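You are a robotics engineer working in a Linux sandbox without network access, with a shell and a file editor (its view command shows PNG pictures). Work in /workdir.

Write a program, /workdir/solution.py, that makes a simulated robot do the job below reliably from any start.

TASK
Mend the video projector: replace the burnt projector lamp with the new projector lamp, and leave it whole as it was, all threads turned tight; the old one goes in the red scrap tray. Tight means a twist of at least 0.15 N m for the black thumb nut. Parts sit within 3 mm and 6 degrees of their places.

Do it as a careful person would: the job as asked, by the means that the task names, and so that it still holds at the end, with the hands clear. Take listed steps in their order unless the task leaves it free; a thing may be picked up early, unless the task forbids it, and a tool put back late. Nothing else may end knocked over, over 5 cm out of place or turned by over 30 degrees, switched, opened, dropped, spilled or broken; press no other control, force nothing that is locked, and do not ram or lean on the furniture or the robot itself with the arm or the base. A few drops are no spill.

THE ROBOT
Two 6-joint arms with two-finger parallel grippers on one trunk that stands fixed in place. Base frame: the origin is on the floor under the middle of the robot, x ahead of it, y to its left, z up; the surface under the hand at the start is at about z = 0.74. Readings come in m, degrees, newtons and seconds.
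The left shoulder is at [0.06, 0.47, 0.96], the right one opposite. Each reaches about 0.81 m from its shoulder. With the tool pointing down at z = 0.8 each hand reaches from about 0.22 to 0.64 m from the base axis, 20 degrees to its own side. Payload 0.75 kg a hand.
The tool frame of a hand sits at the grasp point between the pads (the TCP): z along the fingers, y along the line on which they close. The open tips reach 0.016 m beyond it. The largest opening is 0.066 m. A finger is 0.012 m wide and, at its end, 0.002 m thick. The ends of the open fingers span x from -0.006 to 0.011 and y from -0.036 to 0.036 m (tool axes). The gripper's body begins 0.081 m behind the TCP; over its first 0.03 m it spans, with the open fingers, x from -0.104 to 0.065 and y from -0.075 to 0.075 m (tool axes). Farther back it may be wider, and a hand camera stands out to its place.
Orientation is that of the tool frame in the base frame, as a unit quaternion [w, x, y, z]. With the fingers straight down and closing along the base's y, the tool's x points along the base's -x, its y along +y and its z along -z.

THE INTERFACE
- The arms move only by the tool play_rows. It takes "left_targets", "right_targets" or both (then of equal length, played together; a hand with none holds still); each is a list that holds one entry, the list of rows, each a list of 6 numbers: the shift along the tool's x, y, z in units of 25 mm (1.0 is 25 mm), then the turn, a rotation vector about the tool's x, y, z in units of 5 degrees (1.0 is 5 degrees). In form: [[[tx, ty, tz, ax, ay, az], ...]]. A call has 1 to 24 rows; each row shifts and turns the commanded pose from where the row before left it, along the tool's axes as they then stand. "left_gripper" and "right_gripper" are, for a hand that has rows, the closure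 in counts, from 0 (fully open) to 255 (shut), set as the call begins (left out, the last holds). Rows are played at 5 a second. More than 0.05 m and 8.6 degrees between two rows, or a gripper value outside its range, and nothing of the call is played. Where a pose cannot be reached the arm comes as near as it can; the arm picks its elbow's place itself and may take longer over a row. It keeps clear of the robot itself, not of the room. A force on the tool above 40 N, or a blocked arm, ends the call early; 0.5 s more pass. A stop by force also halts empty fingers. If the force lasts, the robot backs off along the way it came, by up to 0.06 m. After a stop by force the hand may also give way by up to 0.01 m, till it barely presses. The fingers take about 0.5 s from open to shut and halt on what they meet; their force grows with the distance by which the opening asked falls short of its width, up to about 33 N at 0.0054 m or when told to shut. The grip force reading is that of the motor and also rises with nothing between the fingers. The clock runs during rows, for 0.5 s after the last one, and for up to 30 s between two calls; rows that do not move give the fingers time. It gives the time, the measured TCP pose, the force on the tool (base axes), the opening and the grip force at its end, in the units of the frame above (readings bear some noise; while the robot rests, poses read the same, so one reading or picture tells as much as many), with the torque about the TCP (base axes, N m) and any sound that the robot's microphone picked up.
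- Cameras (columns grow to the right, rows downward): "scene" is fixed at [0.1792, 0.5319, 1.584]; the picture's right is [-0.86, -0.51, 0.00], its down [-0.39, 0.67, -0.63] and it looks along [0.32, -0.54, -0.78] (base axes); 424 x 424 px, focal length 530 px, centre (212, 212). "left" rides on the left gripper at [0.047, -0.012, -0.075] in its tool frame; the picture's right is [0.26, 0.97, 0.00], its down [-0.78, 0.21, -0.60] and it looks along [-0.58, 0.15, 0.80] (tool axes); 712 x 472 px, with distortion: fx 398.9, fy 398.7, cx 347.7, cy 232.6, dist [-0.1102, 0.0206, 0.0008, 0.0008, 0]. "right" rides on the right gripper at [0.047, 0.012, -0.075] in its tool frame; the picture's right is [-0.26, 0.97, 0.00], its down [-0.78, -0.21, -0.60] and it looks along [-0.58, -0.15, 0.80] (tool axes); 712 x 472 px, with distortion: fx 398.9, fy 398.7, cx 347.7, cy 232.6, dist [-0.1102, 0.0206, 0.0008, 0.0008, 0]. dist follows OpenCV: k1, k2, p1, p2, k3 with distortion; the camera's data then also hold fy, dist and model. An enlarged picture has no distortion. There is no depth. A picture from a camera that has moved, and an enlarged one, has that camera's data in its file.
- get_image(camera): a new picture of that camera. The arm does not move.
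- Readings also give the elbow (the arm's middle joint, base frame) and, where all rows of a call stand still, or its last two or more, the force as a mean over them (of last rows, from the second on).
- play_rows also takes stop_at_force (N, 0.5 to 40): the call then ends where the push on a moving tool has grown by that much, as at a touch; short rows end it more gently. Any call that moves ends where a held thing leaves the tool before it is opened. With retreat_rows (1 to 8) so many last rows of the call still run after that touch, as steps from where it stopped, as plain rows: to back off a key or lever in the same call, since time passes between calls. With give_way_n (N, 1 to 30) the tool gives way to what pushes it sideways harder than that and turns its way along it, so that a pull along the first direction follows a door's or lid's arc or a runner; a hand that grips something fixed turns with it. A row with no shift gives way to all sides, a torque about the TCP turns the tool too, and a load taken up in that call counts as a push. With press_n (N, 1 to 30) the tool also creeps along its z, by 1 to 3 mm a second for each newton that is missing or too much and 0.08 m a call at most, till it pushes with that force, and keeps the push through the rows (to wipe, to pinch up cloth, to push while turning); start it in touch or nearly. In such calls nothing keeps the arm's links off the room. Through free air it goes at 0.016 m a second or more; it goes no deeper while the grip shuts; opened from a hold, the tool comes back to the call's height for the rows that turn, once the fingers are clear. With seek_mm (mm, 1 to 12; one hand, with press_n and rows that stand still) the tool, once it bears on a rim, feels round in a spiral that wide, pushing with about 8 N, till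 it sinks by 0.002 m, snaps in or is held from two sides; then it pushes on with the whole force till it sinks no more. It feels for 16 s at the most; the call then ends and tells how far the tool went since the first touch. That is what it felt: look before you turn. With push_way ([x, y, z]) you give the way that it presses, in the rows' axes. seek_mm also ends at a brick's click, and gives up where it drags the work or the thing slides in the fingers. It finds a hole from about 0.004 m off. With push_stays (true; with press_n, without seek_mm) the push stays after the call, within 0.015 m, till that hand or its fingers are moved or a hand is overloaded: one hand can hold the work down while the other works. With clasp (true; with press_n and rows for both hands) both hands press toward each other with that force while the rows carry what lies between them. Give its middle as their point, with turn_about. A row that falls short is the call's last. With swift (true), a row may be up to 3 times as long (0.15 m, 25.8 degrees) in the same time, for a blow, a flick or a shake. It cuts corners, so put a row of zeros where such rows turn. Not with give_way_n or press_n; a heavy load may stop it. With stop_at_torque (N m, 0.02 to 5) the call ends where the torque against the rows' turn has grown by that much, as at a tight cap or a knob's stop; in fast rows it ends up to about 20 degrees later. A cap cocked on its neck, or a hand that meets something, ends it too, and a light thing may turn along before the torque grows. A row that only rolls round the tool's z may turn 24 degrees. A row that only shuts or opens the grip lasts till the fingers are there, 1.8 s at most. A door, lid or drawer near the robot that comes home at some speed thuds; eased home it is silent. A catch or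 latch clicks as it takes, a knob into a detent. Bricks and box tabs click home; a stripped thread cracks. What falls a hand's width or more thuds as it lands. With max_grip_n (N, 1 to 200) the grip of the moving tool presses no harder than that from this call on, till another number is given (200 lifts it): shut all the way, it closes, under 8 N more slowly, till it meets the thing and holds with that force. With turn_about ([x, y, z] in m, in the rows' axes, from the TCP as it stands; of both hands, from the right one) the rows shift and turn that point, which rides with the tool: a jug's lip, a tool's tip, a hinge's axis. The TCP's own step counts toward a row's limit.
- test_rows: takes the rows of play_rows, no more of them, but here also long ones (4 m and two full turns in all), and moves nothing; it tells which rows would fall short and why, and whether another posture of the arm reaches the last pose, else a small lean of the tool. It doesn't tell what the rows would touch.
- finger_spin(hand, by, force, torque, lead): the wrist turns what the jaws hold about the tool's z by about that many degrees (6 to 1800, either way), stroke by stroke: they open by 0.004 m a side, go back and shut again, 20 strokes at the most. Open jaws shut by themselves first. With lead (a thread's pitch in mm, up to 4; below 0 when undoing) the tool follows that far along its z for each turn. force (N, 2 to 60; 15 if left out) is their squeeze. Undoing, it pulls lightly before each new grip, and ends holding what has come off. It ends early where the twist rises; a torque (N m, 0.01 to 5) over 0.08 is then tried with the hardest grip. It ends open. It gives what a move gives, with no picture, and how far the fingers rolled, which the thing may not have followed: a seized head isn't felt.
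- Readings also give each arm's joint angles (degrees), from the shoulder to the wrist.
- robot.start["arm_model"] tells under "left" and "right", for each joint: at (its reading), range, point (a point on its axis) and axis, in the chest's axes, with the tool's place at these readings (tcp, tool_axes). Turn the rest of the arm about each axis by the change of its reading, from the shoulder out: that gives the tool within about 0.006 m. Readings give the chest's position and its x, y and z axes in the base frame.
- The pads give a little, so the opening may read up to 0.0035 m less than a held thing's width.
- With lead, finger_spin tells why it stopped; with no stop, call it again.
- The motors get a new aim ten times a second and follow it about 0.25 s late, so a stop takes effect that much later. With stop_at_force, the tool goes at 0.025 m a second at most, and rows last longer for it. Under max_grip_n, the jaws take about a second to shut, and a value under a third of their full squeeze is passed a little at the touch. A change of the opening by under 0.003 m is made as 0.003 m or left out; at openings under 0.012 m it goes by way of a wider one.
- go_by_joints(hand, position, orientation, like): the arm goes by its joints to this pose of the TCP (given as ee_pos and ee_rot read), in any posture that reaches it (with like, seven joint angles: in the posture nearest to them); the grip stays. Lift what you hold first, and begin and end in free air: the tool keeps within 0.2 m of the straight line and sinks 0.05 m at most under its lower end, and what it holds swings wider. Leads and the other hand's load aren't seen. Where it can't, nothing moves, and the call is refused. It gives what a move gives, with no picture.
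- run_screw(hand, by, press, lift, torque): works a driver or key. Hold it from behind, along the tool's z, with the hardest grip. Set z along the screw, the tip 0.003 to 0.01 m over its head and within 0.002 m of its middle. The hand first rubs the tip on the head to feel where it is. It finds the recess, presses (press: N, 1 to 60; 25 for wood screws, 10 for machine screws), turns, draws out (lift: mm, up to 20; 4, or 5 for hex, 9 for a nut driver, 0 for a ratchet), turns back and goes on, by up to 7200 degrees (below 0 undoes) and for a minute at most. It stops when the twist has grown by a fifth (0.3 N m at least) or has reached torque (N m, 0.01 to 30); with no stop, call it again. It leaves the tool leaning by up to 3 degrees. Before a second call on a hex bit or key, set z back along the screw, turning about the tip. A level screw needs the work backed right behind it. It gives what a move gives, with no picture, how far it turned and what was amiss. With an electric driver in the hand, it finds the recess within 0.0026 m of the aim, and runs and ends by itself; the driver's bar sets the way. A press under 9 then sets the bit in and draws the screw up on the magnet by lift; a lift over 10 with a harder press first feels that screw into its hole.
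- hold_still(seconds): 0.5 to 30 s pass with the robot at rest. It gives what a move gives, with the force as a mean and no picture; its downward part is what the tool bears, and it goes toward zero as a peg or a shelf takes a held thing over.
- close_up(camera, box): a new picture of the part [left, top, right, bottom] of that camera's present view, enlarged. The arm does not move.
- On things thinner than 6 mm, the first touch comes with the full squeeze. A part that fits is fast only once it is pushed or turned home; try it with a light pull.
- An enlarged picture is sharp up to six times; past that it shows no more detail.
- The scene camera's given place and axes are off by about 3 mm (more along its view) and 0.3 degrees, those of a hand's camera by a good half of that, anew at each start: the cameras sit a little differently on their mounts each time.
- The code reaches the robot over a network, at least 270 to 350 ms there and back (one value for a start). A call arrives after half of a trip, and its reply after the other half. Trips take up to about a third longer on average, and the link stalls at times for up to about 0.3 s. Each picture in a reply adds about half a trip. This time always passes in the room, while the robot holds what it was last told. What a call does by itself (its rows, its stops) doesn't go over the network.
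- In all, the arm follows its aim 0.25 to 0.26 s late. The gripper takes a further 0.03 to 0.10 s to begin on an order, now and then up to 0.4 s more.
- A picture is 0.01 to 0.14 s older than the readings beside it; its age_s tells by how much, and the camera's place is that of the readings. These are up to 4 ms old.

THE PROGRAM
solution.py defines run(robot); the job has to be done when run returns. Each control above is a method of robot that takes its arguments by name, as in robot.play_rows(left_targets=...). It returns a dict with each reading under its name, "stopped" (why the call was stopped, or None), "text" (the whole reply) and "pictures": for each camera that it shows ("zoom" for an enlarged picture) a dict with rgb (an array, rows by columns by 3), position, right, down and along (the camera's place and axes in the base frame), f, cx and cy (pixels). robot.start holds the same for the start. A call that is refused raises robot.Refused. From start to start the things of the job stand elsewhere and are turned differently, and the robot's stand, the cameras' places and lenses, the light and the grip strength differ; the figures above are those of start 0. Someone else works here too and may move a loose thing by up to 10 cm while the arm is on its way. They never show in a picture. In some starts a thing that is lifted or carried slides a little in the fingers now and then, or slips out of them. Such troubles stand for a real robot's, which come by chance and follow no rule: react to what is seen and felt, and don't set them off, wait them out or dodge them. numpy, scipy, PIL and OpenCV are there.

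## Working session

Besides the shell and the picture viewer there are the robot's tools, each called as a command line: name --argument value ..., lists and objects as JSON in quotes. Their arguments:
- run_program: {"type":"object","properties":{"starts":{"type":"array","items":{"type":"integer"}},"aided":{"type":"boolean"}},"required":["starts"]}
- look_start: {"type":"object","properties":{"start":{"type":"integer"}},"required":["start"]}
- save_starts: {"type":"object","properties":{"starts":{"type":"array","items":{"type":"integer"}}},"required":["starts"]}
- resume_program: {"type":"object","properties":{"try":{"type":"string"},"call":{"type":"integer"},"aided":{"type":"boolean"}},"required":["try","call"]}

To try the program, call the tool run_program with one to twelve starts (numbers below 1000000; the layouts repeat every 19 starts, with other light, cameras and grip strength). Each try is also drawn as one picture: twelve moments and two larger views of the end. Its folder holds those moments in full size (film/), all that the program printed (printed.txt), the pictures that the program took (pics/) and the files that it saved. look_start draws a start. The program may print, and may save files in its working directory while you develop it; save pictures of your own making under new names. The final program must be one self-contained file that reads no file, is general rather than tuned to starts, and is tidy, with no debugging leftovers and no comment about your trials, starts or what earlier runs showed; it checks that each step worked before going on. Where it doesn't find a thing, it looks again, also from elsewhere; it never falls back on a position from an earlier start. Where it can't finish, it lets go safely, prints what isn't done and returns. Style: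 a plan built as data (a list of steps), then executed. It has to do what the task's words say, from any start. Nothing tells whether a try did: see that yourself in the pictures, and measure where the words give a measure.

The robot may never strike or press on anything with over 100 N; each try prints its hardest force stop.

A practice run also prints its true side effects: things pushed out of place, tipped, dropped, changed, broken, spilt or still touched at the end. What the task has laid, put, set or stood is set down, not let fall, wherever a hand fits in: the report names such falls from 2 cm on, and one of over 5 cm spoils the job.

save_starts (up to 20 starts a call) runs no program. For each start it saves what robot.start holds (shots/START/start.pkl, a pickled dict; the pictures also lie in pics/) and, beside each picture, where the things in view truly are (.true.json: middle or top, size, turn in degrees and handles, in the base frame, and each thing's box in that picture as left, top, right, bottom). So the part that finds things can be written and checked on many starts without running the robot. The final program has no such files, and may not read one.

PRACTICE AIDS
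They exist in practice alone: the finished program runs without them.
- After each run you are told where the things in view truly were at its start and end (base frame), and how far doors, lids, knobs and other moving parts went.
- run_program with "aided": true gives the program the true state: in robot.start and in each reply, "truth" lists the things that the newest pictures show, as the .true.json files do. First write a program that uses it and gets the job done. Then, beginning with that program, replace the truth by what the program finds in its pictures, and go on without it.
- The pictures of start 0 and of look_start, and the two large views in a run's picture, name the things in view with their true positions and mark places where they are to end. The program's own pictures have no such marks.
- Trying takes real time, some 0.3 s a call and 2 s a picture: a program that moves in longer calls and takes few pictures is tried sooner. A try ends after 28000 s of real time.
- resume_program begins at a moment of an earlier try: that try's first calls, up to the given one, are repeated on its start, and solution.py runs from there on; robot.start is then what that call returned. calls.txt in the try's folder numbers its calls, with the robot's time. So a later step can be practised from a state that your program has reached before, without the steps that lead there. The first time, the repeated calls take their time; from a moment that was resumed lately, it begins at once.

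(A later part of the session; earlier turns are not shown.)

```bash
cd /workdir && cat src/d_arm.py
```

```text
# ---------------------------------------------------------------- arms

JOINTS = [0, 1, 3, 4, 5, 6]
FRICTION = np.radians([0.2, 0.55, 0.35, 0.1, 0.1, 0.3])
WEIGHTLESS = np.array([1, 0, 0, 0, 0, 1], bool)
LEVER = np.array([1, 1, 1, 0.3, 0.3, 0.3])
STRAIGHT = np.radians(30)
WRIST_LIMIT = 163
TOUCH = 5
TCP = np.zeros(3)


class Arm:
    """One arm. Its poses are true ones: the readings, put right by what its camera has shown.

    The joints rest short of their aim, so each aim leads the wanted angle by the joint's friction
    and by what the readings have shown to be missing.
    """

    def __init__(self, bot, side):
        self.bot, self.side = bot, side
        start = bot.robot.start
        model = start["arm_model"][side]
        chest = pose(start["chest position"], nearest_rotation(start["chest axes"]))
        self.zero = np.radians(model["at"])[JOINTS]
        self.limits = np.radians(model["range"])[JOINTS]
        self.points = apply(chest, model["point"])[JOINTS]
        self.axes = unit(np.array(model["axis"]) @ chest[:3, :3].T)[JOINTS]
        self.tool = chest @ pose(model["tcp"], nearest_rotation(model["tool_axes"]))
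        self.roll_sign = np.sign(self.axes[5] @ self.tool[:3, 2])
        self.sent, self.q = self.reading(), self.joints()
        self.home = pose((0.33, np.sign(self.points[0][1]) * 0.42, 1.02)) @ DOWN
        self.error, self.lead, self.sense = np.zeros((3, 6))
        self.sighted, self.aligned, self.load = None, False, None
        self.mount, self.calibrated = inverse(self.reading()) @ camera_of(start["pictures"][side]), False
        self.calibrate(start["pictures"][side])

    def calibrate(self, picture):
        """Find the camera's true place on the hand from how it sees the open fingers."""
        shape, view = jaws(self.get("grip_width"), np.sign(self.mount[1, 3])), View(picture, self.mount)
        seen, share, _ = view.find(shape, np.eye(4), self.mount, (3, 3, 5, 0.2, 0.2, 0.2), 36, 0)
        if share > 0.6:
            self.mount, self.calibrated = inverse(seen) @ self.mount, True

    # ------------------------------------------------------------ kinematics

    def forward(self, q):
        """Tool pose as read, and its Jacobian."""
        T, axes, points = np.eye(4), [], []
        for axis, point, angle in zip(self.axes, self.points, q - self.zero):
            axes.append(T[:3, :3] @ axis)
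            points.append(apply(T, point))
            R = cv2.Rodrigues(axis * angle)[0]
            T = T @ pose(point - R @ point, R)
        T = T @ self.tool
        return T, np.vstack([np.cross(axes, T[:3, 3] - np.array(points)).T, np.array(axes).T])

    def solve(self, T, q, straight=STRAIGHT):
        """Joint angles near q for the read pose T; the tool leans where the elbow would get too straight."""
        q, weights = q.copy(), LEVER ** 2.7
        for _ in range(50):
            now, J = self.forward(q)
            J, miss = J * weights[:, None], gap(now, T) * weights
            step = np.linalg.solve(J.T @ J + 1e-9 * np.eye(6), J.T @ miss)
            if q[2] + step[2] < straight:
                bend = max(straight - q[2], -0.3)
                step = np.insert(np.linalg.lstsq(np.delete(J, 2, 1), miss - J[:, 2] * bend, rcond=None)[0], 2, bend)
            q += step / max(1, np.abs(step).max() / 0.3)
            if np.abs(step).max() < 1e-5:
                break
        return q

    def get(self, name):
        return self.bot.state[f"{self.side}_{name}"]

    def reading(self):
        return pose(self.get("ee_pos"), Rotation.from_quat(np.roll(self.get("ee_rot"), -1)).as_matrix())

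    def joints(self):
        return self.solve(self.reading(), np.radians(self.get("joint angles"))[JOINTS], 0.1)

    def outward(self, T):
        """The turn from straight ahead to the direction in which a pose lies from the shoulder."""
        x, y = T[:2, 3] - self.points[0][:2]
        return turn("z", np.degrees(np.arctan2(y, x)))

    def distance(self, T):
        return np.linalg.norm(T[:2, 3] - self.points[0][:2])

    def corrected(self, T, way=1):
        """The true pose for a read one, or the other way round. The error swings with the arm."""
        return nudged(T, way * (self.error.reshape(2, 3) @ self.outward(T)[:3, :3].T).ravel())

    def believe(self, T):
        """Take T as the tool's true pose."""
        self.error = (gap(self.reading(), T).reshape(2, 3) @ self.outward(self.reading())[:3, :3]).ravel()

    def at(self):
        return self.corrected(self.reading())

    def goal(self):
        return self.corrected(self.forward(self.q)[0])

    def joints_for(self, T, near):
        return self.solve(self.corrected(T, -1), near)

    def roll_for(self, T):
        return (yaw_of(self.outward(T)) - yaw_of(T) + 180) % 360 - 180

    def strain(self, T):
        """Degrees by which the pose T takes the joints past their comfortable range."""
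        roll = self.roll_for(T)
        T = T @ turn("z", -roll)
        q = self.joints_for(T, self.joints_for(pose(T[:3, 3]) @ self.outward(T) @ DOWN, self.zero))
        miss = np.linalg.norm(gap(self.corrected(self.forward(q)[0]), T) * LEVER)
        room = np.degrees(np.minimum(q - self.limits[:, 0], self.limits[:, 1] - q)[:5].min())
        return max(38 - np.degrees(q[2]) + 0.6 * miss / MM, 8 - room, abs(roll) - WRIST_LIMIT + 8, 0)

    def wrist(self):
        """Roll of the wrist about the tool's z, in degrees."""
        return np.degrees(self.q[5]) * self.roll_sign

    def twist(self):
        """Torque with which the wrist turns clockwise, its own friction included."""
        return -np.dot(self.get("moment"), self.reading()[:3, 2])

    # ------------------------------------------------------------ motion

    def send(self, aims, closure=None, **options):
        """Play commanded poses as rows; gives the reason of a stop, or None."""
        if closure is not None:
            options[f"{self.side}_gripper"] = int(closure)
        rows = []
        for aim in aims:
            step = untwist(inverse(self.sent) @ aim)
            limit = 23.95 if np.abs(step[:5]).max() < 1e-7 else 8.5
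            count = int(max(np.linalg.norm(step[:3]) / 0.049, np.degrees(np.linalg.norm(step[3:])) / limit)) + 1
            for i in range(count):
                shift = twist(step * i / count)[:3, :3].T @ step[:3]
                rows.append(np.round(np.r_[shift / 0.025, np.degrees(step[3:]) / 5] / count, 6).tolist())
            self.sent = aim
        for first in range(0, len(rows), 24):
            reply = self.bot.call("play_rows", **{f"{self.side}_targets": [rows[first:first + 24]]}, **options)
            if "now the measured" in reply["text"]:
                self.sent = self.reading()
            if reply["stopped"]:
                self.q, self.sense = self.joints(), np.zeros(6)
                return reply["stopped"]
        return None

    def aim(self):
        return self.forward(self.q + self.lead + FRICTION * self.sense)[0]

    def route(self, T, step):
        """Joint angles along a straight line to T, turning the way round that the wrist allows."""
        start = self.goal()
        shift = T[:3, 3] - start[:3, 3]
        short = (yaw_of(T) - yaw_of(start) + 180) % 360 - 180
        for swing in (short, short - 360 * np.sign(short)):
            rest = gap(start, turn("z", -swing) @ T)[3:]
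            angle = np.hypot(swing, np.degrees(np.linalg.norm(rest)))
            count = int(np.ceil(max(np.linalg.norm(shift) / step, angle / 7, 1)))
            path = [self.q]
            for t in np.arange(1, count + 1) / count:
                R = (turn("z", swing * t) @ nudged(start, np.r_[0, 0, 0, rest * t]))[:3, :3]
                path.append(self.joints_for(pose(start[:3, 3] + shift * t, R), path[-1]))
            if abs(np.degrees(path[-1][5])) < WRIST_LIMIT + 14:
                break
        return path[1:]

    def move(self, T, step=0.03, closure=None):
        """Move through free air."""
        path, aims = self.route(T, step), []
        moving = np.ptp([self.q] + path, axis=0) > np.radians(0.3)
        self.lead = np.where(moving & WEIGHTLESS, 0, self.lead)
        for q in path:
            self.q, self.sense = q, np.where(moving, np.sign(q - self.q), self.sense)
            aims.append(self.aim())
        stopped = self.send(aims + aims[-1:], closure)
        if stopped:
            raise Trouble(f"the {self.side} arm was {stopped}")

    def take_stock(self):
        """Go on from where the joints truly are, with the same aim."""
        q = self.joints()
        self.q, self.lead = q, np.clip(self.q + self.lead - q, -0.15, 0.15)

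    def steer(self, T, point=None):
        """One step from where the tool truly is toward T. Given a point that rides with the tool, the wrist alone
        brings it over its place, and the heavy joints only see to the height."""
        self.take_stock()
        now, q = self.at(), self.q
        miss = gap(now, T)
        wanted = self.solve(nudged(self.reading(), miss if point is None else miss * np.eye(6)[2]), q, min(q[2], STRAIGHT))
        if point is not None:
            J = self.forward(q)[1]
            J[:3] += np.cross(J[3:].T, now[:3, :3] @ point).T
            wanted[3:] += np.linalg.solve(J[[0, 1, 5], 3:], np.r_[(apply(T, point) - apply(now, point))[:2], miss[5]])
        self.sense = np.where(np.abs(wanted - q) > np.radians(0.1), np.sign(wanted - q), self.sense)
        aims = []
        for t in np.linspace(0, 0.87, int(np.linalg.norm(miss[:3]) / (3 * MM)) + 2)[1:]:
            self.q = q + t * (wanted - q)
            aims.append(self.aim())
        return self.send(aims + aims[-1:])

    def lift_to(self, height):
        """Go straight up to at least this height."""
        for _ in range(5):
            short = height - self.at()[2, 3]
            if short < 0:
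                return
            self.take_stock()
            self.move(up(short + 6 * MM) @ self.at(), 0.01)
        raise Trouble(f"the {self.side} hand doesn't come up")

    def settle(self, T, within, point=TCP):
        """Move to T in free air, and correct until a point that rides with the tool is over its place."""
        if np.linalg.norm(gap(self.at(), T) * LEVER) > 12 * MM:
            self.move(T, 0.008)
        for attempt in range(8):
            miss, turned = apply(T, point) - apply(self.at(), point), np.degrees(gap(self.at(), T)[3:])
            aside, level = np.linalg.norm(miss[:2]), abs(miss[2]) < 3.5 * MM
            rough = attempt < 3 and (aside > 4 * MM or np.linalg.norm(turned[:2]) > 1.5)
            if level and not rough and aside < within and abs(turned[2]) < within / MM:
                return True
            if self.steer(up(-miss[2] * level) @ T, None if rough else point):
                break
        return False

    def sink(self, T, point=TCP, guided=0.0, beyond=0.0):
        """Lower the tool step by step to T, or beyond, until it bears on something. A point is kept over its place
        while it is higher than where something guides it. Gives the height over T at which it came to rest."""
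        limit, lead, height = np.inf, self.lead, np.inf
        for _ in range(30):
            before, height = height, self.at()[2, 3] - T[2, 3]
            push = self.get("force")[2] - limit
            rubbing = 5 * MM < height < min(guided, before - 0.7 * MM) and push < 1.5 * TOUCH
            if push > 0 and not rubbing:
                self.q, self.lead = self.joints(), lead
                break
            if height < 1.2 * MM - beyond:
                break
            self.take_stock()
            lead = lead if push > 0 else self.lead
            to_go = height - guided if height > guided - 3 * MM else height
            step = min(max(0.7 * to_go * (push < 0), 3.2 * MM), 16 * MM, height + beyond + 0.7 * MM)
            if self.steer(up(height - step) @ T, point) if height > guided else self.steer(up(-step) @ self.at()):
                self.lead = lead
                break
            limit = min(limit, np.clip(self.get("force")[2], 1.5, 7) + TOUCH)
        return self.at()[2, 3] - T[2, 3]

    def roll(self, end):
        """Turn the wrist alone to an angle."""
        self.sense = np.r_[np.zeros(5), self.sense[5]]
        start, degrees = self.aim(), end - self.wrist()
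        turns = np.linspace(0, degrees, int(abs(degrees) / 23.9) + 2)[1:]
        self.q = self.q + np.r_[np.zeros(5), np.radians(degrees) * self.roll_sign]
        self.send([start] + [start @ turn("z", angle) for angle in turns])

    def fingers(self, closure, rows=4, **options):
        return self.send([self.aim()] * rows, closure, **options)
```

```bash
cd /workdir && cat src/e_things.py
```

```text
# ---------------------------------------------------------------- things

BOARD, CASE_TOP = 0.752, 0.830
CLEAR_HEIGHT = CASE_TOP + 56 * MM
FINGERTIP = 17 * MM
HOVER, LOW = 45 * MM, 16 * MM
PITCH, THREAD = 1 * MM, 6 * MM
TIGHT = 0.15
HARDEST, SLIPPING = 200, 25
MOST_LEAN = 21
WIDEST = 66 * MM


def at_mm(x, y, z=0):
    return pose(np.array([x, y, z]) * MM)


def passing(width):
    """How far the fingers open to pass a thing of some width."""
    return np.clip(width + 13 * MM, 38 * MM, WIDEST)


def closure(opening):
    return 255 * (1 - opening / WIDEST)


class Thing:
    """A thing of the job. It rides on a base (another thing, a hand or None for the room).

    boxes: the room that it takes (x range, y range, top); grip: the tool's pose on it; handle: the x and y size of
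    what the fingers take; seat: its place in the projector; perch: where it rests before it is screwed down;
    entry: the height over the perch from which it is guided; spots: where each hand likes to lay it aside.
    """

    def __init__(self, name, shape, boxes, grip=None, handle=(0, 0), seat=np.eye(4), entry=0, spots=None):
        self.name, self.shape, self.boxes, self.grip, self.seat, self.spots = name, shape, boxes, grip, seat, spots
        self.handle, self.entry, self.round = np.array(handle) * MM, entry * MM, shape.period == 0
        self.perch = up(THREAD * self.round) @ seat
        self.base, self.local, self.width = None, None, 0.0

    def span(self, grip):
        """The width between the fingers in a grip."""
        return self.handle[np.abs(grip[:2, 1]).argmax()]

    @property
    def closure(self):
        return closure(passing(self.width))

    def at(self):
        return self.local if self.base is None else self.base.at() @ self.local

    def put(self, base, T):
        self.base, self.local = base, T if base is None else inverse(base.at()) @ T

    def top(self):
        return self.at()[2, 3] + self.boxes[0][4] * MM

    def depth(self, points):
        """How far the deepest of some points lies within it, in mm; negative where they keep clear."""
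        x, y, z = apply(inverse(self.at()), points).T / MM
        return max(np.min([x - x0, x1 - x, y - y0, y1 - y, top - z], axis=0).max() for x0, x1, y0, y1, top in self.boxes)


def make_things():
    lamp = dict(boxes=[(-35, 35, -29, 29, 67)], grip=at_mm(-22.7, 0, 71) @ DOWN @ turn("z", 90), handle=(11.5, 31),
                seat=at_mm(0, 0, -52), entry=52, spots={"right": (-165, 0), "left": (-165, 100)})
    nut = dict(shape=NUT, boxes=[(-13, 13, -13, 13, 14)], grip=at_mm(0, 0, 20) @ DOWN, handle=(25, 25), entry=6,
               spots={"right": (-180, -165), "left": (-180, 165)})
    things = [
        Thing("projector", PROJECTOR, [(-95, 94, -84, 194, 0), (-111, -90, 110, 180, 0), (-4, 4, -60, 60, STUD_TOP)]),
        Thing("tray", TRAY, [(-62, 62, -62, 62, 4), (-62, -56, -62, 62, 28), (56, 62, -62, 62, 28),
                             (-62, 62, -62, -56, 28), (-62, 62, 56, 62, 28)]),
        Thing("old lamp", OLD_LAMP, **lamp),
        Thing("new lamp", NEW_LAMP, **lamp),
        Thing("bar", BAR, [(-10, 10, -64, 64, 18)], at_mm(0, 0, 26) @ DOWN, handle=(13.8, 39.6),
              seat=at_mm(0, 0), entry=STUD_TOP, spots={"right": (-165, -30), "left": (-165, 30)}),
        Thing("cover", COVER, [(-48, 48, -72, 72, 21), (-28, 28, -6, 6, 36)], at_mm(0, 0, 40.5) @ DOWN, handle=(56, 12),
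              seat=at_mm(0, 0), entry=STUD_TOP - 18, spots={"right": (-90, -180), "left": (-150, 285)}),
        Thing("right nut", seat=at_mm(0, -STUD, 21), **nut),
        Thing("left nut", seat=at_mm(0, STUD, 21), **nut)]
    return {thing.name: thing for thing in things}
```

```bash
cd /workdir && sed -n 1,260p src/f_job.py
```

```text
# ---------------------------------------------------------------- the job

class Job:
    def __init__(self, robot):
        self.robot, self.state = robot, dict(robot.start)
        self.arms = [Arm(self, "right"), Arm(self, "left")]
        self.things = make_things()
        self.projector, self.cover, self.tray = (self.things[name] for name in ("projector", "cover", "tray"))
        self.board = self.picture = None

    def call(self, name, **arguments):
        reply = getattr(self.robot, name)(**arguments)
        self.state.update(reply)
        return reply

    # ------------------------------------------------------------ seeing

    def shoot(self, camera):
        self.picture = self.call("get_image", camera=camera)["pictures"][camera]
        for arm in self.arms:
            if arm.side == camera and not arm.calibrated and arm.get("grip_width") > WIDEST - 3 * MM:
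                arm.calibrate(self.picture)

    def view(self, arm, thing):
        """The last picture, with all that may hide a thing in it."""
        view = View(self.picture, arm.at() @ arm.mount)
        view.solids = [(arm.at(), finger) for finger in fingers(arm.get("grip_width"))]
        for other in self.things.values():
            if other is not thing and other.local is not None:
                view.solids += [(other.at(), solid) for solid in other.shape.solids]
        return view

    def sight(self, arm, thing, roam=0.0):
        """Find a standing thing in the last picture. Its height and level tell the hand's error, the rest its place."""
        hand, expected, view = arm.at(), thing.at(), self.view(arm, thing)
        pivot = pose(hand[:3, 3])
        way = 0.45 if arm.sighted is None else min(0.45, np.linalg.norm(gap(arm.sighted, hand) * LEVER ** 2))
        aside, height = 3 + 40 * way, 0.6 + 1.5 * way if arm.aligned else 5
        tilt = 0.02 if thing.round else 0.3 + way if arm.aligned else 5
        near = view.find(thing.shape, expected, pivot, (aside, aside, height, tilt, tilt, 1 + 20 * way), 16, 0)
        far = view.find(thing.shape, expected, pivot, (50, 50, 5, tilt, tilt, 30), 80, 180 if roam else 9, roam,
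                        lambda T: thing.grip is None or thing.base is not None or self.may_lie(thing, T))
        sure = 2.4 if len(thing.shape.red) else 3
        seen, share, count = best = far if merit(far) > max(sure, 1.15 * merit(near)) else near
        fix = pivot @ twist(np.r_[0, 0, 0, np.cross(seen[:3, 2], Z)]) @ inverse(pivot)
        too_low = expected[2, 3] - (fix @ seen)[2, 3]
        if share < 0.6 or count < 12 or abs(too_low) > 12 * MM or roam and merit(best) < sure:
            return False
        fix = up(too_low) @ fix
        if not roam and not arm.aligned and self.projector in (thing, thing.base):
            fix, arm.aligned = expected @ inverse(seen), True
        arm.believe(fix @ hand)
        arm.sighted = None if roam else arm.at()
        seen = pose((fix @ seen)[:3, 3]) @ turn("z", yaw_of(fix @ seen))
        if thing.base is None:
            thing.local = seen
        else:
            thing.base.local = seen @ inverse(thing.local)
        return True

    def sight_load(self, arm, first=False):
        """Find in the last picture how the held thing sits in the fingers, or later whether it has slid."""
        thing, view = arm.load, self.view(arm, arm.load)
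        shape, pivot = thing.shape if first else thing.shape.marks, arm.at() @ up(10 * MM)
        stayed = view.fit(shape, thing.at(), thing.at(), pivot, (0.01,) * 6)
        slid = view.find(shape, thing.at(), pivot, (4, 0.3, 4, 0.7, 0.3 if thing.round else 3, 1), 44, 0)
        if slid[1] > 0.6 and slid[2] > 15 and (first or merit(slid) > 1.15 * merit(stayed)):
            thing.put(arm, slid[0])

    def offset(self, arm, thing):
        """How a thing in the projector stands off its place in the last picture; None if it isn't there."""
        T, spread = thing.at(), (0.5, 0.5, 4, 0.1, 0.1, 1) if thing.round else (2, 2, 3, 1, 1, 3)
        seen, share, count = self.view(arm, thing).find(thing.shape.marks, T, T, spread, 24, 0)
        return untwist(inverse(T) @ seen) if share > 0.6 and count > 15 else None

    def landmark(self, thing):
        """What to look at for a thing's place."""
        if self.projector not in (thing, thing.base):
            return thing
        return self.cover if self.cover.base is self.projector else self.projector

    def search(self, arm, thing):
        """Look for a thing from several places above where it was thought to be; a loose one may have fallen."""
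        last, outward = thing.local, pose(arm.points[0] * [1, 1, 0]) @ arm.outward(thing.at())
        loose = thing.base is None and thing.grip is not None
        levels = {BOARD, CASE_TOP, self.cover.top()} if loose else {last[2, 3]}
        for back, swing in ((0.08, 0), (0.1, 18), (0.1, -18), (0.18, 0), (0.0, 0)):
            distance = np.clip(arm.distance(thing.at()) - back, 0.24, 0.48)
            self.travel(arm, outward @ turn("z", swing) @ pose((distance, 0, 1.0)) @ DOWN)
            self.shoot(arm.side)
            for level in sorted(levels, key=lambda level: abs(level - last[2, 3])):
                thing.local = up(level - last[2, 3]) @ last
                if self.sight(arm, thing, roam=0.13):
                    return
            thing.local = last
        raise Trouble(f"the {thing.name} is not to be seen")

    def ground(self, thing, T):
        """The height of what would bear a thing at some place."""
        return max([BOARD] + [other.top() for other in (self.projector, self.cover, self.tray)
                              if other is not thing and other.depth([(*T[:2, 3], 0)]) > 0])

    def may_lie(self, thing, T):
        return abs(T[2, 3] - self.ground(thing, T)) < 10 * MM and self.crowding(thing, [T[:3, 3] + Z * 8 * MM]) < 0

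    def mislay(self, thing):
        """Take a thing to lie on whatever is under it."""
        T = thing.at()
        thing.put(None, pose((*T[:2, 3], self.ground(thing, T))) @ turn("z", yaw_of(T)))

    def over_seat(self, thing, T):
        return np.linalg.norm(gap(self.projector.at() @ thing.seat, T)[:2]) < 5 * MM

    # ------------------------------------------------------------ planning

    def facing(self, arm, thing, T):
        """A round thing's pose turned away from the shoulder; any other as it is."""
        return pose(T[:3, 3]) @ arm.outward(T) if thing.round else T

    def crowding(self, thing, points):
        """How far some points go into the other things that stand about, in mm; negative where they keep clear."""
        return max(other.depth(points) for other in self.things.values()
                   if other is not thing and other.local is not None and other.base not in self.arms)

    def cramped(self, arm, thing, grip, place):
        """By how many mm the hand lacks room at a thing outside its seat."""
        if self.over_seat(thing, place):
            return 0
        hand = apply(self.facing(arm, thing, place) @ grip, underside(passing(thing.span(grip))))
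        return max(self.crowding(thing, hand) + 7, 0)

    def reaches(self, arm, thing, grip, place, ease=0):
        """Whether an arm can hold a thing at a place and above it."""
        T = self.facing(arm, thing, place) @ grip
        stages = ((max(HOVER, thing.entry + 10 * MM), 2), (max(CLEAR_HEIGHT - place[2, 3], 0), 20), (0, 0.1))
        return all(arm.strain(up(lift) @ T) <= slack + ease for lift, slack in stages)

    def carries_to(self, arm, place):
        return self.reaches(arm, arm.load, inverse(arm.load.local), place, 12)

    def choose_grip(self, thing, places, most=MOST_LEAN, squeeze=0):
        """The hand and the grip, leaning as little as may be, that serve at all the places; None if there is none."""
        options = []
        for arm, flip, lean in product(self.arms, range(0, 360, 45 if thing.round else 90), range(-most, most + 1, 3)):
            distance = max(arm.distance(place) for place in places)
            grip = up(abs(lean) * 0.08 * MM) @ thing.grip @ turn("z", flip) @ up(10 * MM) @ turn("y", lean) @ up(-10 * MM)
            if distance < 0.72 and thing.span(grip) < WIDEST - 20 * MM:
                lack = max(self.cramped(arm, thing, grip, place) for place in places)
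                roll = max(abs(arm.roll_for(self.facing(arm, thing, place) @ grip)) for place in places)
                if lack <= squeeze and roll < WRIST_LIMIT:
                    options.append((abs(lean) + roll / 25 + 20 * distance + abs(flip % 180 > 0) * 18 + 5 * lack, arm, grip))
        for _, arm, grip in sorted(options, key=lambda option: option[0]):
            if all(self.reaches(arm, thing, grip, place) for place in places):
                return arm, grip
        return None

    def any_grip(self, thing):
        return self.choose_grip(thing, [thing.at()], squeeze=15)

    def free_spot(self, arm, usable=lambda T: True):
        """The usable place on the board for a hand's load that is clear of all things and nearest to its liking."""
        thing = arm.load
        x0, x1, y0, y1, _ = thing.boxes[0]
        ground = np.array(list(product(np.linspace(x0, x1, 7), np.linspace(y0, y1, 7), [0]))) * MM
        spots = [(x, y) for x in range(-180, -59, 15) for y in range(-180, 301, 15)
                 if x + x0 > -215 and y + y0 > -260 and y + y1 < 360]
        for spot in sorted(spots, key=lambda spot: np.abs(np.subtract(spot, thing.spots[arm.side])) @ (3, 1)):
            T = self.board @ at_mm(*spot)
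            if (self.crowding(thing, apply(T, ground)) < -14 and not self.cramped(arm, thing, inverse(thing.local), T)
                    and self.carries_to(arm, T) and usable(T)):
                return T
        raise Trouble(f"there is no room to lay the {thing.name} down")

    # ------------------------------------------------------------ moving

    def travel(self, arm, T):
        """Go to T over the top of all things, with the other arm out of the way."""
        for other in self.arms:
            if other is not arm and np.linalg.norm(other.goal()[:3, 3] - other.home[:3, 3]) > 0.04:
                self.go_over(other, other.home)
        self.go_over(arm, T)

    def go_over(self, arm, T):
        if np.linalg.norm(gap(arm.goal(), T)[[0, 1, 5]] * LEVER[[0, 1, 5]] ** 2) > 0.025:
            safe = CLEAR_HEIGHT + (arm.at()[2, 3] - arm.load.at()[2, 3] if arm.load else FINGERTIP)
            arm.lift_to(safe - 3 * MM)
            if T[2, 3] < safe:
                arm.move(up(safe - T[2, 3]) @ T)
        arm.move(T, 0.025)
        self.check_load(arm)

    def gone(self, arm):
        return arm.load and arm.get("grip_width") < arm.load.width - 5 * MM

    def check_load(self, arm):
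        if self.gone(arm):
            raise Trouble(f"the {arm.load.name} has left the fingers")

    def hover(self, arm, landmark, target):
        """Go to a pose, given as a function, that depends on a landmark, and look until the two agree."""
        for _ in range(5):
            self.travel(arm, target())
            self.shoot(arm.side)
            if not self.sight(arm, landmark):
                self.search(arm, landmark)
            elif np.linalg.norm(gap(arm.goal(), target()) * LEVER) < 12 * MM:
                return
        raise Trouble(f"the {landmark.name} can't be made out from above")

    def approach(self, thing, choose):
        """Bring an open hand over a thing, wherever it has got to; gives the hand and its grip."""
        for _ in range(6):
            choice, landmark, before = choose(), self.landmark(thing), thing.at()
            if choice is None:
                raise Trouble(f"the {thing.name} is out of reach")
            arm, grip = choice
            thing.width = thing.span(grip)
            self.travel(arm, up(HOVER) @ self.facing(arm, thing, before) @ grip)
            self.shoot(arm.side)
            if not self.sight(arm, landmark):
                self.search(arm, landmark)
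            elif np.linalg.norm(gap(before, thing.at())[:3]) < 10 * MM:
                return arm, grip
        raise Trouble(f"the {thing.name} can't be made out from above")

    def look_again(self, arm, thing):
        """Make sure, from just above it, that a thing has stayed where it was."""
        before = thing.at()
        self.shoot(arm.side)
        if not self.sight(arm, self.landmark(thing)) or np.linalg.norm(gap(before, thing.at())[:3]) > 8 * MM:
            raise Trouble(f"the {thing.name} isn't where it was")

    def straddle(self, arm, thing, T):
        """Lower the fingers on either side of a thing."""
        arm.settle(up(LOW) @ T, 3 * MM, Z * 10 * MM)
        if arm.sink(T, Z * 10 * MM) > 3.5 * MM:
            raise Trouble(f"the fingers don't get down at the {thing.name}")

    def rise(self, arm):
        arm.lift_to(arm.at()[2, 3] + HOVER - 3 * MM)
        arm.fingers(0, 2)

    def pick(self, thing, choose):
        arm, grip = self.approach(thing, choose)
        arm.move(up(LOW + 3 * MM) @ self.facing(arm, thing, thing.at()) @ grip, 0.008, thing.closure)
        self.look_again(arm, thing)
        T = self.facing(arm, thing, thing.at())
        self.straddle(arm, thing, T @ grip)
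        arm.fingers(255, 6, max_grip_n=HARDEST)
        if not -5 * MM < arm.get("grip_width") - thing.width < 3 * MM:
            self.mislay(thing)
            raise Trouble(f"the fingers have missed the {thing.name}")
        lift = 10 * MM + thing.entry * self.over_seat(thing, T)
        off = untwist(inverse(arm.at()) @ T @ grip) * [1, 0, 1, 0, 1, 0]
        arm.load, thing.base, thing.local = thing, arm, twist(off) @ inverse(grip)
        arm.lift_to(arm.at()[2, 3] + lift)
        self.check_load(arm)
        self.shoot(arm.side)
```

```bash
cd /workdir && sed -n 260,505p src/f_job.py; cat src/g_run.py
```

```text
        self.shoot(arm.side)
        self.sight_load(arm, first=True)

    def holding(self, arm, T):
        """The hand's pose that brings its load to T."""
        return self.facing(arm, arm.load, T) @ inverse(arm.load.local)

    def let_go(self, arm, base, T):
        """Open the hand, lift it and look at what it has left."""
        thing, arm.load = arm.load, None
        arm.fingers(thing.closure)
        thing.put(base, T)
        self.rise(arm)
        self.shoot(arm.side)
        if not self.sight(arm, self.landmark(thing)):
            self.search(arm, self.landmark(thing))

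    def set_down(self, arm, T, rim=0.0):
        """Set the load down on a level surface, over a rim of some height."""
        thing = arm.load
        self.travel(arm, up(rim + 25 * MM) @ self.holding(arm, T))
        self.shoot(arm.side)
        self.sight_load(arm)
        arm.settle(up(rim + 20 * MM) @ self.holding(arm, T), 4 * MM)
        height = arm.sink(self.holding(arm, T), beyond=10 * MM)
        self.check_load(arm)
        if height > 9 * MM:
            raise Trouble(f"something is under the {thing.name}")
        self.let_go(arm, None, T)

    def insert(self, arm):
        """Lower the load into its place in the projector, trying again round about where it catches."""
        thing, landmark = arm.load, self.landmark(self.projector)
        poise = max(thing.entry + 9 * MM, 40 * MM - thing.perch[2, 3])

        def target(height):
            return up(height) @ self.holding(arm, self.projector.at() @ thing.perch)

        self.hover(arm, landmark, lambda: target(CLEAR_HEIGHT - CASE_TOP - thing.perch[2, 3]))
        self.sight_load(arm)
        for attempt in range(12):
            arm.settle(target(poise), 2.5 * MM)
            self.check_load(arm)
            self.shoot(arm.side)
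            self.sight_load(arm)
            self.sight(arm, landmark)
            shift = pose(turn("z", 137.5 * attempt)[:3, 0] * 0.7 * MM * np.sqrt(max(attempt - 1, 0)))
            point = apply(thing.local, Z * (STUD_TOP * MM - thing.entry) * (thing is self.cover))
            arm.settle(shift @ target(thing.entry + 7 * MM), 0.7 * MM, point)
            height = arm.sink(shift @ target(0), point, thing.entry, 4 * MM)
            self.check_load(arm)
            if height < (1.5 if thing.round else 4) * MM:
                return self.let_go(arm, self.projector, self.projector.at() @ thing.perch)
            arm.lift_to(target(poise - 4 * MM)[2, 3])
        raise Trouble(f"the {thing.name} doesn't go into its place")

    def bring(self, thing, goal):
        """Take a thing in a grip that serves at its goal too, by way of the board if one hand can't well do both."""
        best = self.choose_grip(thing, [goal])
        most = max(12, round(tilt_of(best[1])) + 3) if best else MOST_LEAN
        for _ in range(3):
            if thing.base not in self.arms:
                self.pick(thing, lambda: self.choose_grip(thing, [thing.at(), goal], most) or self.any_grip(thing))
            arm = thing.base
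            if self.carries_to(arm, goal):
                return arm
            self.set_down(arm, self.free_spot(arm, lambda T: self.choose_grip(thing, [T, goal], most)))
        raise Trouble(f"no hand gets the {thing.name} to its place")

    # ------------------------------------------------------------ threads

    def take_nut(self, arm, nut, grip, wound, force):
        """Grip a nut on its stud, with the wrist wound up to an angle; gives the nut's rise."""
        def target():
            T = self.facing(arm, nut, nut.at()) @ grip
            return T @ turn("z", np.degrees(untwist(inverse(T) @ arm.goal())[5]))

        arm.move(up(LOW + 2 * MM) @ target(), 0.008, nut.closure)
        arm.lift_to(target()[2, 3] + LOW / 2)
        arm.roll(wound)
        self.look_again(arm, nut)
        off = self.offset(arm, nut)
        if off is not None:
            nut.local = up(off[2]) @ nut.local
        elif nut.local[2, 3] > nut.perch[2, 3] - 0.5 * MM:
            self.mislay(nut)
            raise Trouble(f"the {nut.name} has come off its stud")
        self.straddle(arm, nut, target())
        arm.fingers(255, 3, max_grip_n=force)
        return nut.local[2, 3] - nut.seat[2, 3]

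    def stroke(self, arm, nut, end):
        """Turn a gripped nut to an angle of the wrist; gives the rise that this makes, none if the fingers slip off."""
        start = arm.wrist()
        arm.roll(end)
        more = (start - arm.wrist()) / 360 * PITCH * (arm.get("grip_width") > nut.width - 4.5 * MM)
        nut.local = up(np.clip(nut.local[2, 3] - nut.seat[2, 3] + more, 0, THREAD)) @ nut.seat
        return more

    # ------------------------------------------------------------ steps

    def survey(self):
        right, left = self.arms
        for arm in self.arms:
            arm.move(arm.home, closure=0)
        self.shoot("scene")
        guess = pose((0.46, -0.03, CASE_TOP))
        whole = Shape([PROJECTOR.edges, COVER.edges], solids=COVER.solids)
        view = View(self.picture, camera_of(self.picture))
        T, share, _ = view.find(whole, guess, guess, (100, 100, 1, 0.3, 0.3, 30), 40, 36, 0.2)
        self.projector.put(None, pose((*T[:2, 3], CASE_TOP)) @ turn("z", yaw_of(T)) if share > 0.45 else guess)
        for name in ("old lamp", "bar", "cover", "right nut", "left nut"):
            self.things[name].base, self.things[name].local = self.projector, self.things[name].seat
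        if share <= 0.45:
            self.search(right, self.cover)
        self.board = up(BOARD - CASE_TOP) @ self.projector.at()
        lamp = self.things["new lamp"]
        lamp.local, self.tray.local = self.board @ at_mm(30, 280), self.board @ at_mm(40, -190)
        self.search(left, lamp)
        self.search(right, self.tray)

    def undo(self, nut):
        if nut.base is not self.projector:
            return
        arm, grip = self.approach(nut, lambda: self.any_grip(nut))
        undone = nut.local[2, 3] - nut.seat[2, 3]
        for _ in range(14):
            rise = self.take_nut(arm, nut, grip, WRIST_LIMIT, HARDEST)
            if rise < THREAD - 1.5 * MM:
                undone = min(undone, rise + 0.7 * MM)
            undone += self.stroke(arm, nut, -WRIST_LIMIT)
            arm.fingers(nut.closure, 2)
            if undone > THREAD + 0.9 * MM:
                return self.rise(arm)
        raise Trouble(f"the {nut.name} doesn't come loose")

    def lay_aside(self, thing):
        if thing.base not in self.arms:
            self.pick(thing, lambda: self.any_grip(thing))
        self.set_down(thing.base, self.free_spot(thing.base))

    def scrap(self, thing):
        def goal():
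            square = (yaw_of(self.tray.at()) - yaw_of(self.board) + 45) % 90 - 45
            return pose(self.tray.at()[:3, 3] + Z * 4 * MM, (self.board @ turn("z", square))[:3, :3])

        arm = self.bring(thing, goal())
        self.hover(arm, self.tray, lambda: up(CLEAR_HEIGHT - BOARD) @ self.holding(arm, goal()))
        self.set_down(arm, goal(), rim=24 * MM)
        if not self.sight(arm, self.tray):
            self.search(arm, self.tray)
        if np.abs(apply(inverse(self.tray.at()), thing.at()[:3, 3])[:2]).max() > 30 * MM:
            raise Trouble(f"the {thing.name} isn't in the tray")

    def fit(self, thing):
        arm = self.bring(thing, self.projector.at() @ thing.perch)
        self.insert(arm)
        if thing is self.cover:
            self.sight(arm, self.projector)
        off = self.offset(arm, thing)
        if off is None:
            self.mislay(thing)
            raise Trouble(f"the {thing.name} hasn't stayed in its place")
        if np.abs(off[:3]).max() > 3 * MM:
            thing.local = thing.local @ twist(off)
            raise Trouble(f"the {thing.name} doesn't sit right")

    def tighten(self, nut):
        """Screw a nut down, at last by short strokes, till it has twice withstood well over the tight twist.
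        The grip is light enough to slip before the thread comes to harm."""
        if nut.base is not self.projector:
            self.fit(nut)
        arm, grip = self.approach(nut, lambda: self.any_grip(nut))
        twists, withstood = [], []
        for _ in range(16):
            down = self.take_nut(arm, nut, grip, -WRIST_LIMIT, SLIPPING) < 1.6 * MM
            for end in np.linspace(-WRIST_LIMIT, WRIST_LIMIT, 19 if down else 2)[1:]:
                if len(withstood) == 2 or not self.stroke(arm, nut, end):
                    break
                twists.append(arm.twist())
                beyond_friction = twists[-1] - min(np.median(twists), 0.8 * TIGHT)
                if down and beyond_friction > 1.2 * TIGHT:
                    withstood.append(beyond_friction)
            arm.fingers(nut.closure, 2)
            if len(withstood) == 2:
                print(f"The {nut.name} is tight, with a twist of {max(withstood):.2f} N m.")
                return self.rise(arm)
        raise Trouble(f"the {nut.name} doesn't get tight")

    def withdraw(self):
        for arm in self.arms:
            self.go_over(arm, arm.home)

    # ------------------------------------------------------------ mishaps

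    def back_off(self):
        """Note what has left the fingers, and free the empty hands."""
        for arm in self.arms:
            if self.gone(arm):
                thing, arm.load = arm.load, None
                if self.over_seat(thing, thing.at()):
                    thing.base, thing.local = self.projector, thing.perch
                else:
                    self.mislay(thing)
            if not arm.load and arm.get("grip_width") < WIDEST - 3 * MM:
                arm.fingers(closure(passing(arm.get("grip_width"))))
                self.rise(arm)

    def attempt(self, action, *arguments, tries=4):
        """Do something, and again after a mishap; tells whether it got done."""
        for count in range(tries):
            try:
                if count:
                    self.back_off()
                action(*arguments)
                return True
            except (Trouble, self.robot.Refused) as trouble:
                print(f"Trouble: {trouble}.")
        return False

    def give_up(self):
        self.attempt(self.back_off, tries=1)
        for arm in self.arms:
            if arm.load:
                self.attempt(self.lay_aside, arm.load, tries=2)
        self.attempt(self.withdraw, tries=2)


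PLAN = [
    ("survey",),
    ("undo", "right nut"), ("lay_aside", "right nut"),
    ("undo", "left nut"), ("lay_aside", "left nut"),
    ("lay_aside", "cover"),
    ("lay_aside", "bar"),
    ("scrap", "old lamp"),
    ("fit", "new lamp"),
    ("fit", "bar"),
    ("fit", "cover"),
    ("fit", "right nut"), ("tighten", "right nut"),
    ("fit", "left nut"), ("tighten", "left nut"),
    ("withdraw",),
]


def run(robot):
    job = Job(robot)
    for number, (action, *names) in enumerate(PLAN):
        if not job.attempt(getattr(job, action), *(job.things[name] for name in names)):
            job.give_up()
            print("Not done:", "; ".join(" ".join(step).replace("_", " ") for step in PLAN[number:]))
            return
    print("The lamp is replaced and the projector is whole again.")
```

```bash
cd /workdir && cat src/z_dev.py; cat build.py; cat stats.py; cat dv4.py; cat fake.py; ls tmp runs | head -100
```

```text
# ================================================================ development harness
import pickle, base64, traceback, time
np.set_printoptions(precision=1, suppress=True, linewidth=200, floatmode="fixed")
JOB = [None]
def log(*a):
    with open("log.txt", "a") as f: print(f"{JOB[0].state['time_s']:6.1f}", *a, file=f)
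def d6(x): return f"{x[:3]*1e3}{np.degrees(x[3:])}"
def wrap(cls, name, before=None, after=None):
    f = getattr(cls, name)
    def g(s, *a, **k):
        b = before(s, *a, **k) if before else None
        r = f(s, *a, **k)
        if after: after(s, b, r, *a, **k)
        return r
    setattr(cls, name, g)
FITS = []; N = [0, 0]
wrap(View, "find", after=lambda s, b, r, shape, *a, **k: FITS.append((s, shape, r)))
def mark(tag):
    v, shape, r = max(FITS, key=lambda f: merit(f[2])); im = JOB[0].canvas
    for u in v.edges(shape, r[0])[1]: cv2.circle(im, (int(u[0]*16), int(u[1]*16)), 14, (0, 255, 0), -1, cv2.LINE_AA, 4)
    cv2.imwrite(f"v{N[0]:03d}.jpg", im, [cv2.IMWRITE_JPEG_QUALITY, 88])
    t = " ".join(f"{f[2][1]:.2f}/{f[2][2]}" for f in FITS); FITS.clear(); return f"v{N[0]:03d} {tag} {t}"
def shot(s, b, r, camera):
    pic = dict(s.picture); pic["rgb"] = cv2.imencode(".png", pic["rgb"])[1]
    pickle.dump(dict(pic=pic, camera=camera, snap=snap(s), state={k: v for k, v in s.state.items() if k not in ("pictures", "arm_model")}), open(f"v{N[0]:03d}.pkl", "wb"))
wrap(Job, "shoot", after=shot)
def fresh(s, b, r, name, **k):
    if name == "get_image": N[0] += 1; s.canvas = r["pictures"][k["camera"]]["rgb"][:, :, ::-1].copy(); FITS.clear()
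wrap(Job, "call", after=fresh)
wrap(Job, "sight", lambda s, arm, t, roam=0: (arm.error.copy(), t.at()), lambda s, b, r, arm, t, roam=0: log(mark(f"sight {arm.side[0]} {t.name}"), "OK" if r else "FAIL", "err", d6(arm.error), "moved", gap(b[1], t.at())[:2]*1e3, f"{np.degrees(gap(b[1], t.at())[5]):.1f}"))
wrap(Job, "sight_load", lambda s, arm, **k: arm.load.local, lambda s, b, r, arm, **k: log(mark(f"load {arm.load.name}"), "change", d6(gap(b, arm.load.local))))
wrap(Job, "offset", after=lambda s, b, r, arm, t: log(mark(f"stands {t.name}"), None if r is None else d6(r)))
def called(s, b, r, name, **k):
    N[1] += 1
    extra = [l for l in r["text"].split("\n") if "sound" in l.lower() or "short" in l.lower() or "heard" in l.lower()]
    if r.get("stopped") or extra or name == "finger_spin": log("  !!", name, r.get("stopped"), extra, r["text"][:300] if name == "finger_spin" else "")
wrap(Job, "call", after=called)
def traced(s, b, r, aims, closure=None, **k):
    import sys
    f, names = sys._getframe(2), []
    while f and len(names) < 3:
        if f.f_code.co_name not in ("g", "follow"): names.append(f.f_code.co_name)
        f = f.f_back
    with open("trace.txt", "a") as o: print(f"{s.bot.state['time_s']:6.1f} {s.side[0]} {'<'.join(names)[:24]:24s} n{len(aims):2d} z{s.at()[2,3]*1e3:6.1f} off", d6(gap(s.goal(), s.at())), "aim-q", " ".join(f"{v:5.2f}" for v in np.degrees(s.q + s.lead + FRICTION * s.sense - s.joints())), "F", np.round(s.get("force")).astype(int), f"w{s.get('grip_width')*1e3:.1f} M{s.twist():.2f}", file=o)
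    with open("trace.pkl", "ab") as o: pickle.dump(dict(t=s.bot.state["time_s"], side=s.side, who=names, n=len(aims), q=s.q, aim=s.q + s.lead + FRICTION * s.sense, at=s.joints(), F=s.get("force"), M=s.get("moment"), stop=r), o)
wrap(Arm, "send", after=traced)
wrap(Arm, "calibrate", lambda s, p: s.mount, lambda s, b, r, p: print("mount", s.side, s.calibrated, d6(gap(b, s.mount))) if not s.calibrated else None)
def pt(s, T, point=np.zeros(3)):
    e = gap(T, s.at()); e[:3] = apply(s.at(), point) - apply(T, point); return d6(e)
wrap(Arm, "settle", lambda s, *a, **k: N[1], lambda s, b, r, T, within, point=np.zeros(3): (N[1] > b) and log("  settle", r, N[1]-b, pt(s, T, point)))
wrap(Arm, "sink", lambda s, *a, **k: N[1], lambda s, b, r, T, point=np.zeros(3), *a, **k: log("  sink", N[1]-b, pt(s, T, point), "F", s.get("force")))
wrap(Job, "stroke", lambda s, arm, *a, **k: arm.at(), lambda s, b, r, arm, nut, *a, **k: log("  stroke", f"{r*1e3:.2f} rise {(nut.local[2,3]-nut.seat[2,3])*1e3:.1f}", gap(b, arm.at())[:3]*1e3, "w", arm.get("grip_width"), f"M {arm.twist():.2f}"))
wrap(Job, "choose_grip", after=lambda s, b, r, t, *a, **k: log("  grip", t.name, r and (r[0].side, round(tilt_of(r[1])), round(yaw_of(r[1])))))
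wrap(Job, "free_spot", after=lambda s, b, r, t, *a: log("  spot", t.load.name, (inverse(s.board) @ r)[:2, 3]*1e3))
def snap(job):
    ref = lambda o: None if o is None else getattr(o, "side", None) or o.name
    return dict(t=job.state["time_s"], n=N[0], board=job.board,
        arms={a.side: {k: (ref(v) if k == "load" else v) for k, v in a.__dict__.items() if k != "bot"} for a in job.arms},
        things={n: (ref(t.base), t.local, t.width) for n, t in job.things.items()})
def restore(robot, d):
    job = Job.__new__(Job); job.robot = robot; job.state = dict(robot.start); job.things = make_things(); job.arms = []
    job.projector, job.cover, job.tray = (job.things[n] for n in ("projector", "cover", "tray")); job.board = d["board"]; N[0] = d["n"]
    for side, v in d["arms"].items():
        a = Arm.__new__(Arm); a.__dict__.update(v); a.bot = job; a.load = job.things.get(v["load"]); job.arms.append(a)
    names = {**job.things, **{a.side: a for a in job.arms}, None: None}
    for n, (b, T, w) in d["things"].items(): job.things[n].base, job.things[n].local, job.things[n].width = names[b], T, w
    return job
class Cap(Exception): pass
def capped(s, b, r, name, **k):
    if s.state["time_s"] > CAP[0]: raise Cap()
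wrap(Job, "call", after=capped); CAP = [0]
_print = print
def print(*a, **k):
    _print(*a, **k)
    if not k and JOB[0]: log("PRINT", *a)
def run(robot):
    CAP[0] = 1750 if not BLOB else robot.start["time_s"] + SPAN
    job = JOB[0] = restore(robot, pickle.loads(base64.b64decode(BLOB))) if BLOB else Job(robot)
    try:
        for i, (action, *names) in list(enumerate(PLAN))[FIRST:LAST]:
            log("=====", i, action, names); pickle.dump(snap(job), open(f"ck{i}.pkl", "wb"))
            if not job.attempt(getattr(job, action), *(job.things[n] for n in names)):
                job.give_up(); print("Not done", i, action, names); return
    except Cap:
        return print("CAP")
    pickle.dump(snap(job), open(f"ck{LAST}.pkl", "wb")); log("DONE")
SPAN = 900
import sys,base64,pickle,os
# build.py [last] [run_dir first]   |  build.py final
parts=''.join(open(f'src/{f}.py').read() for f in ('a_math','b_shapes','c_vision','d_arm','e_things','f_job'))
a=sys.argv[1:]
if a and a[0]=='final': open('solution.py','w').write(parts+open('src/g_run.py').read()); sys.exit()
last=int(a[0]) if a else 99; blob=None; first=0
if len(a)>1:
    first=int(a[2]); raw=open(f'{a[1]}/ck{first}.pkl','rb').read(); blob=base64.b64encode(raw).decode(); t=pickle.loads(raw)['t']
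    print('call',[l.split()[0] for l in open(a[1]+'/calls.txt') if l[0].isdigit() and abs(float(l.split()[1])-t)<0.051])
extra=open('src/y_try.py').read() if os.path.exists('src/y_try.py') else ''
open('solution.py','w').write(parts+open('src/z_dev.py').read()+extra+f'\nBLOB={blob!r}\nFIRST,LAST={first},{last}\n')
import glob,sys,re
for r in sorted(glob.glob(f'runs/{sys.argv[1]}_start*')):
    L=open(r+'/log.txt').read().split('\n'); steps=[]; 
    for l in L:
        if '=====' in l: steps.append([l])
        elif steps and l: steps[-1].append(l)
    out=[]
    for s in steps:
        i=int(s[0].split()[2]); t=float(s[-1].split()[0])-float(s[0].split()[0])
        n=sum('  sink' in l for l in s); f=sum('FAIL' in l for l in s); u=sum('settle False' in l for l in s)
        out.append(f"{i}:{t:.0f}/{n}"+('F%d'%f if f else '')+('u%d'%u if u else ''))
    print(r.split('start')[1],' '.join(out))
import sys,pickle,json,glob,os
exec(''.join(open(f'/workdir/src/{f}.py').read() for f in ('a_math','b_shapes','c_vision','d_arm','e_things','f_job')))
np.set_printoptions(precision=2, suppress=True, linewidth=200, floatmode="fixed")
def ld(f):
    d=pickle.load(open(f,'rb')); d['pic']['rgb']=cv2.imdecode(d['pic']['rgb'],1); return d
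def reading(st,side): return pose(st[side+'_ee_pos'], Rotation.from_quat(np.roll(st[side+'_ee_rot'],-1)).as_matrix())
def toolview(pic,st,side): return View(pic,inverse(reading(st,side))@camera_of(pic))
def gam(im,g=0.5): return (255*(im/255.)**g).astype(np.uint8)

def mk(run,v):
    d=ld(f'{run}/v{v:03d}.pkl')
    class R: pass
    r=R(); r.start=pickle.load(open(f'/workdir/shots/0/start.pkl','rb')); j=Job(r); j.state.update(d['state']); j.picture=d['pic']; sn=d['snap']; j.board=sn['board']
    for a in j.arms: a.__dict__.update(sn['arms'][a.side]); a.load=j.things.get(a.load)
    if '019_' in run:
        for a in j.arms: a.believe(nudged(a.reading(),a.error))
    names={**j.things,**{a.side:a for a in j.arms},None:None}
    for n,(b,T,w) in sn['things'].items(): j.things[n].base,j.things[n].local,j.things[n].width=names[b],T,w
    return j,names.get(d['camera'])
# dry run with a kinematic stand-in for the robot (no pictures): checks planning on all layouts
import sys,json,pickle,os,time
os.chdir('/workdir/tmp')
exec(''.join(open(f'/workdir/src/{f}.py').read() for f in ('a_math','b_shapes','c_vision','d_arm','e_things','f_job')))
class R: pass
for s in map(int,sys.argv[1:]):
    r=R(); r.start=pickle.load(open(f'/workdir/shots/{s}/start.pkl','rb')); j=Job(r); tr={}
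    for cam in ('left','right','scene'): tr.update({t['name']:t for t in json.load(open(f'/workdir/shots/{s}/pics/000_{cam}.true.json'))['things'] if 'centre' in t})
    P=lambda n,z: pose((*tr[n]['centre'][:2],z))@turn('z',tr[n]['yaw']+90)
    j.projector.put(None,P('grey lamp cover',CASE_TOP)); j.board=P('grey lamp cover',BOARD); j.tray.put(None,P('red scrap tray',BOARD)); j.things['new lamp'].put(None,P('new projector lamp',BOARD))
    for n in ("old lamp", "bar", "cover", "right nut", "left nut"): j.things[n].base,j.things[n].local=j.projector,j.things[n].seat
    out=[]; t0=time.time()
    def pick(t,choose):
        a,g=choose(); t.base,t.local,a.load=a,inverse(g),t; out.append(f"{t.name[0]+t.name.split()[-1][0]}:{a.side[0]}{tilt_of(g):.0f}/{t.span(g)*1e3:.0f}")
    def sd(a,T,rim=0): a.load.put(None,T); a.load=None; out[-1]+='(%d,%d)'%tuple(np.round((inverse(j.board)@T)[:2,3]*1e3))
    def ins(a): a.load.base,a.load.local=j.projector,a.load.perch; a.load=None
    j.pick,j.set_down,j.insert,j.hover=pick,sd,ins,lambda *a: True; j.sight=j.hover; j.offset=lambda *a: np.zeros(6)
    try:
        for act,*n in PLAN:
            if act in('lay_aside','scrap','fit'): getattr(j,act)(j.things[n[0]])
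    except Exception as e: out.append(repr(e))
    print(s,' '.join(out),f'{time.time()-t0:.0f}s')
runs:
002_start8
003_start3
004_start3
005_start3
005_start8
006_start3
007_start3
008_start3
009_start3
010_start3
011_start3
011_start8
012_start18
012_start3
012_start5
012_start8
013_start3
014_start0
014_start1
014_start10
014_start18
014_start2
014_start4
014_start5
014_start8
015_start0
015_start1
016_start1
017_start0
017_start18
017_start3
017_start5
017_start6
017_start9
019_start0
019_start18
019_start3
019_start5
019_start6
019_start9
020_start0
020_start18
020_start5
020_start6
021_start100
021_start101
021_start102
021_start104
021_start105
021_start106
021_start108
021_start109
021_start113
021_start114
021_start115
021_start117
022_start100
022_start102
022_start113

tmp:
a.png
an.py
an2.py
an3.py
b.png
c.py
c1.py
c2.py
c3.py
c4.py
c4.txt
chk.py
cov.py
d.py
e1.py
e10.py
e11.py
e12.py
e13.py
e2.py
e3.py
e4.py
e5.py
e6.py
e7.py
e8.py
e9.py
fake.txt
fb.pkl
fing.py
fp.py
fp1.txt
fp2.txt
ident.py
ins.py
list.py
m1.py
o0.png
```

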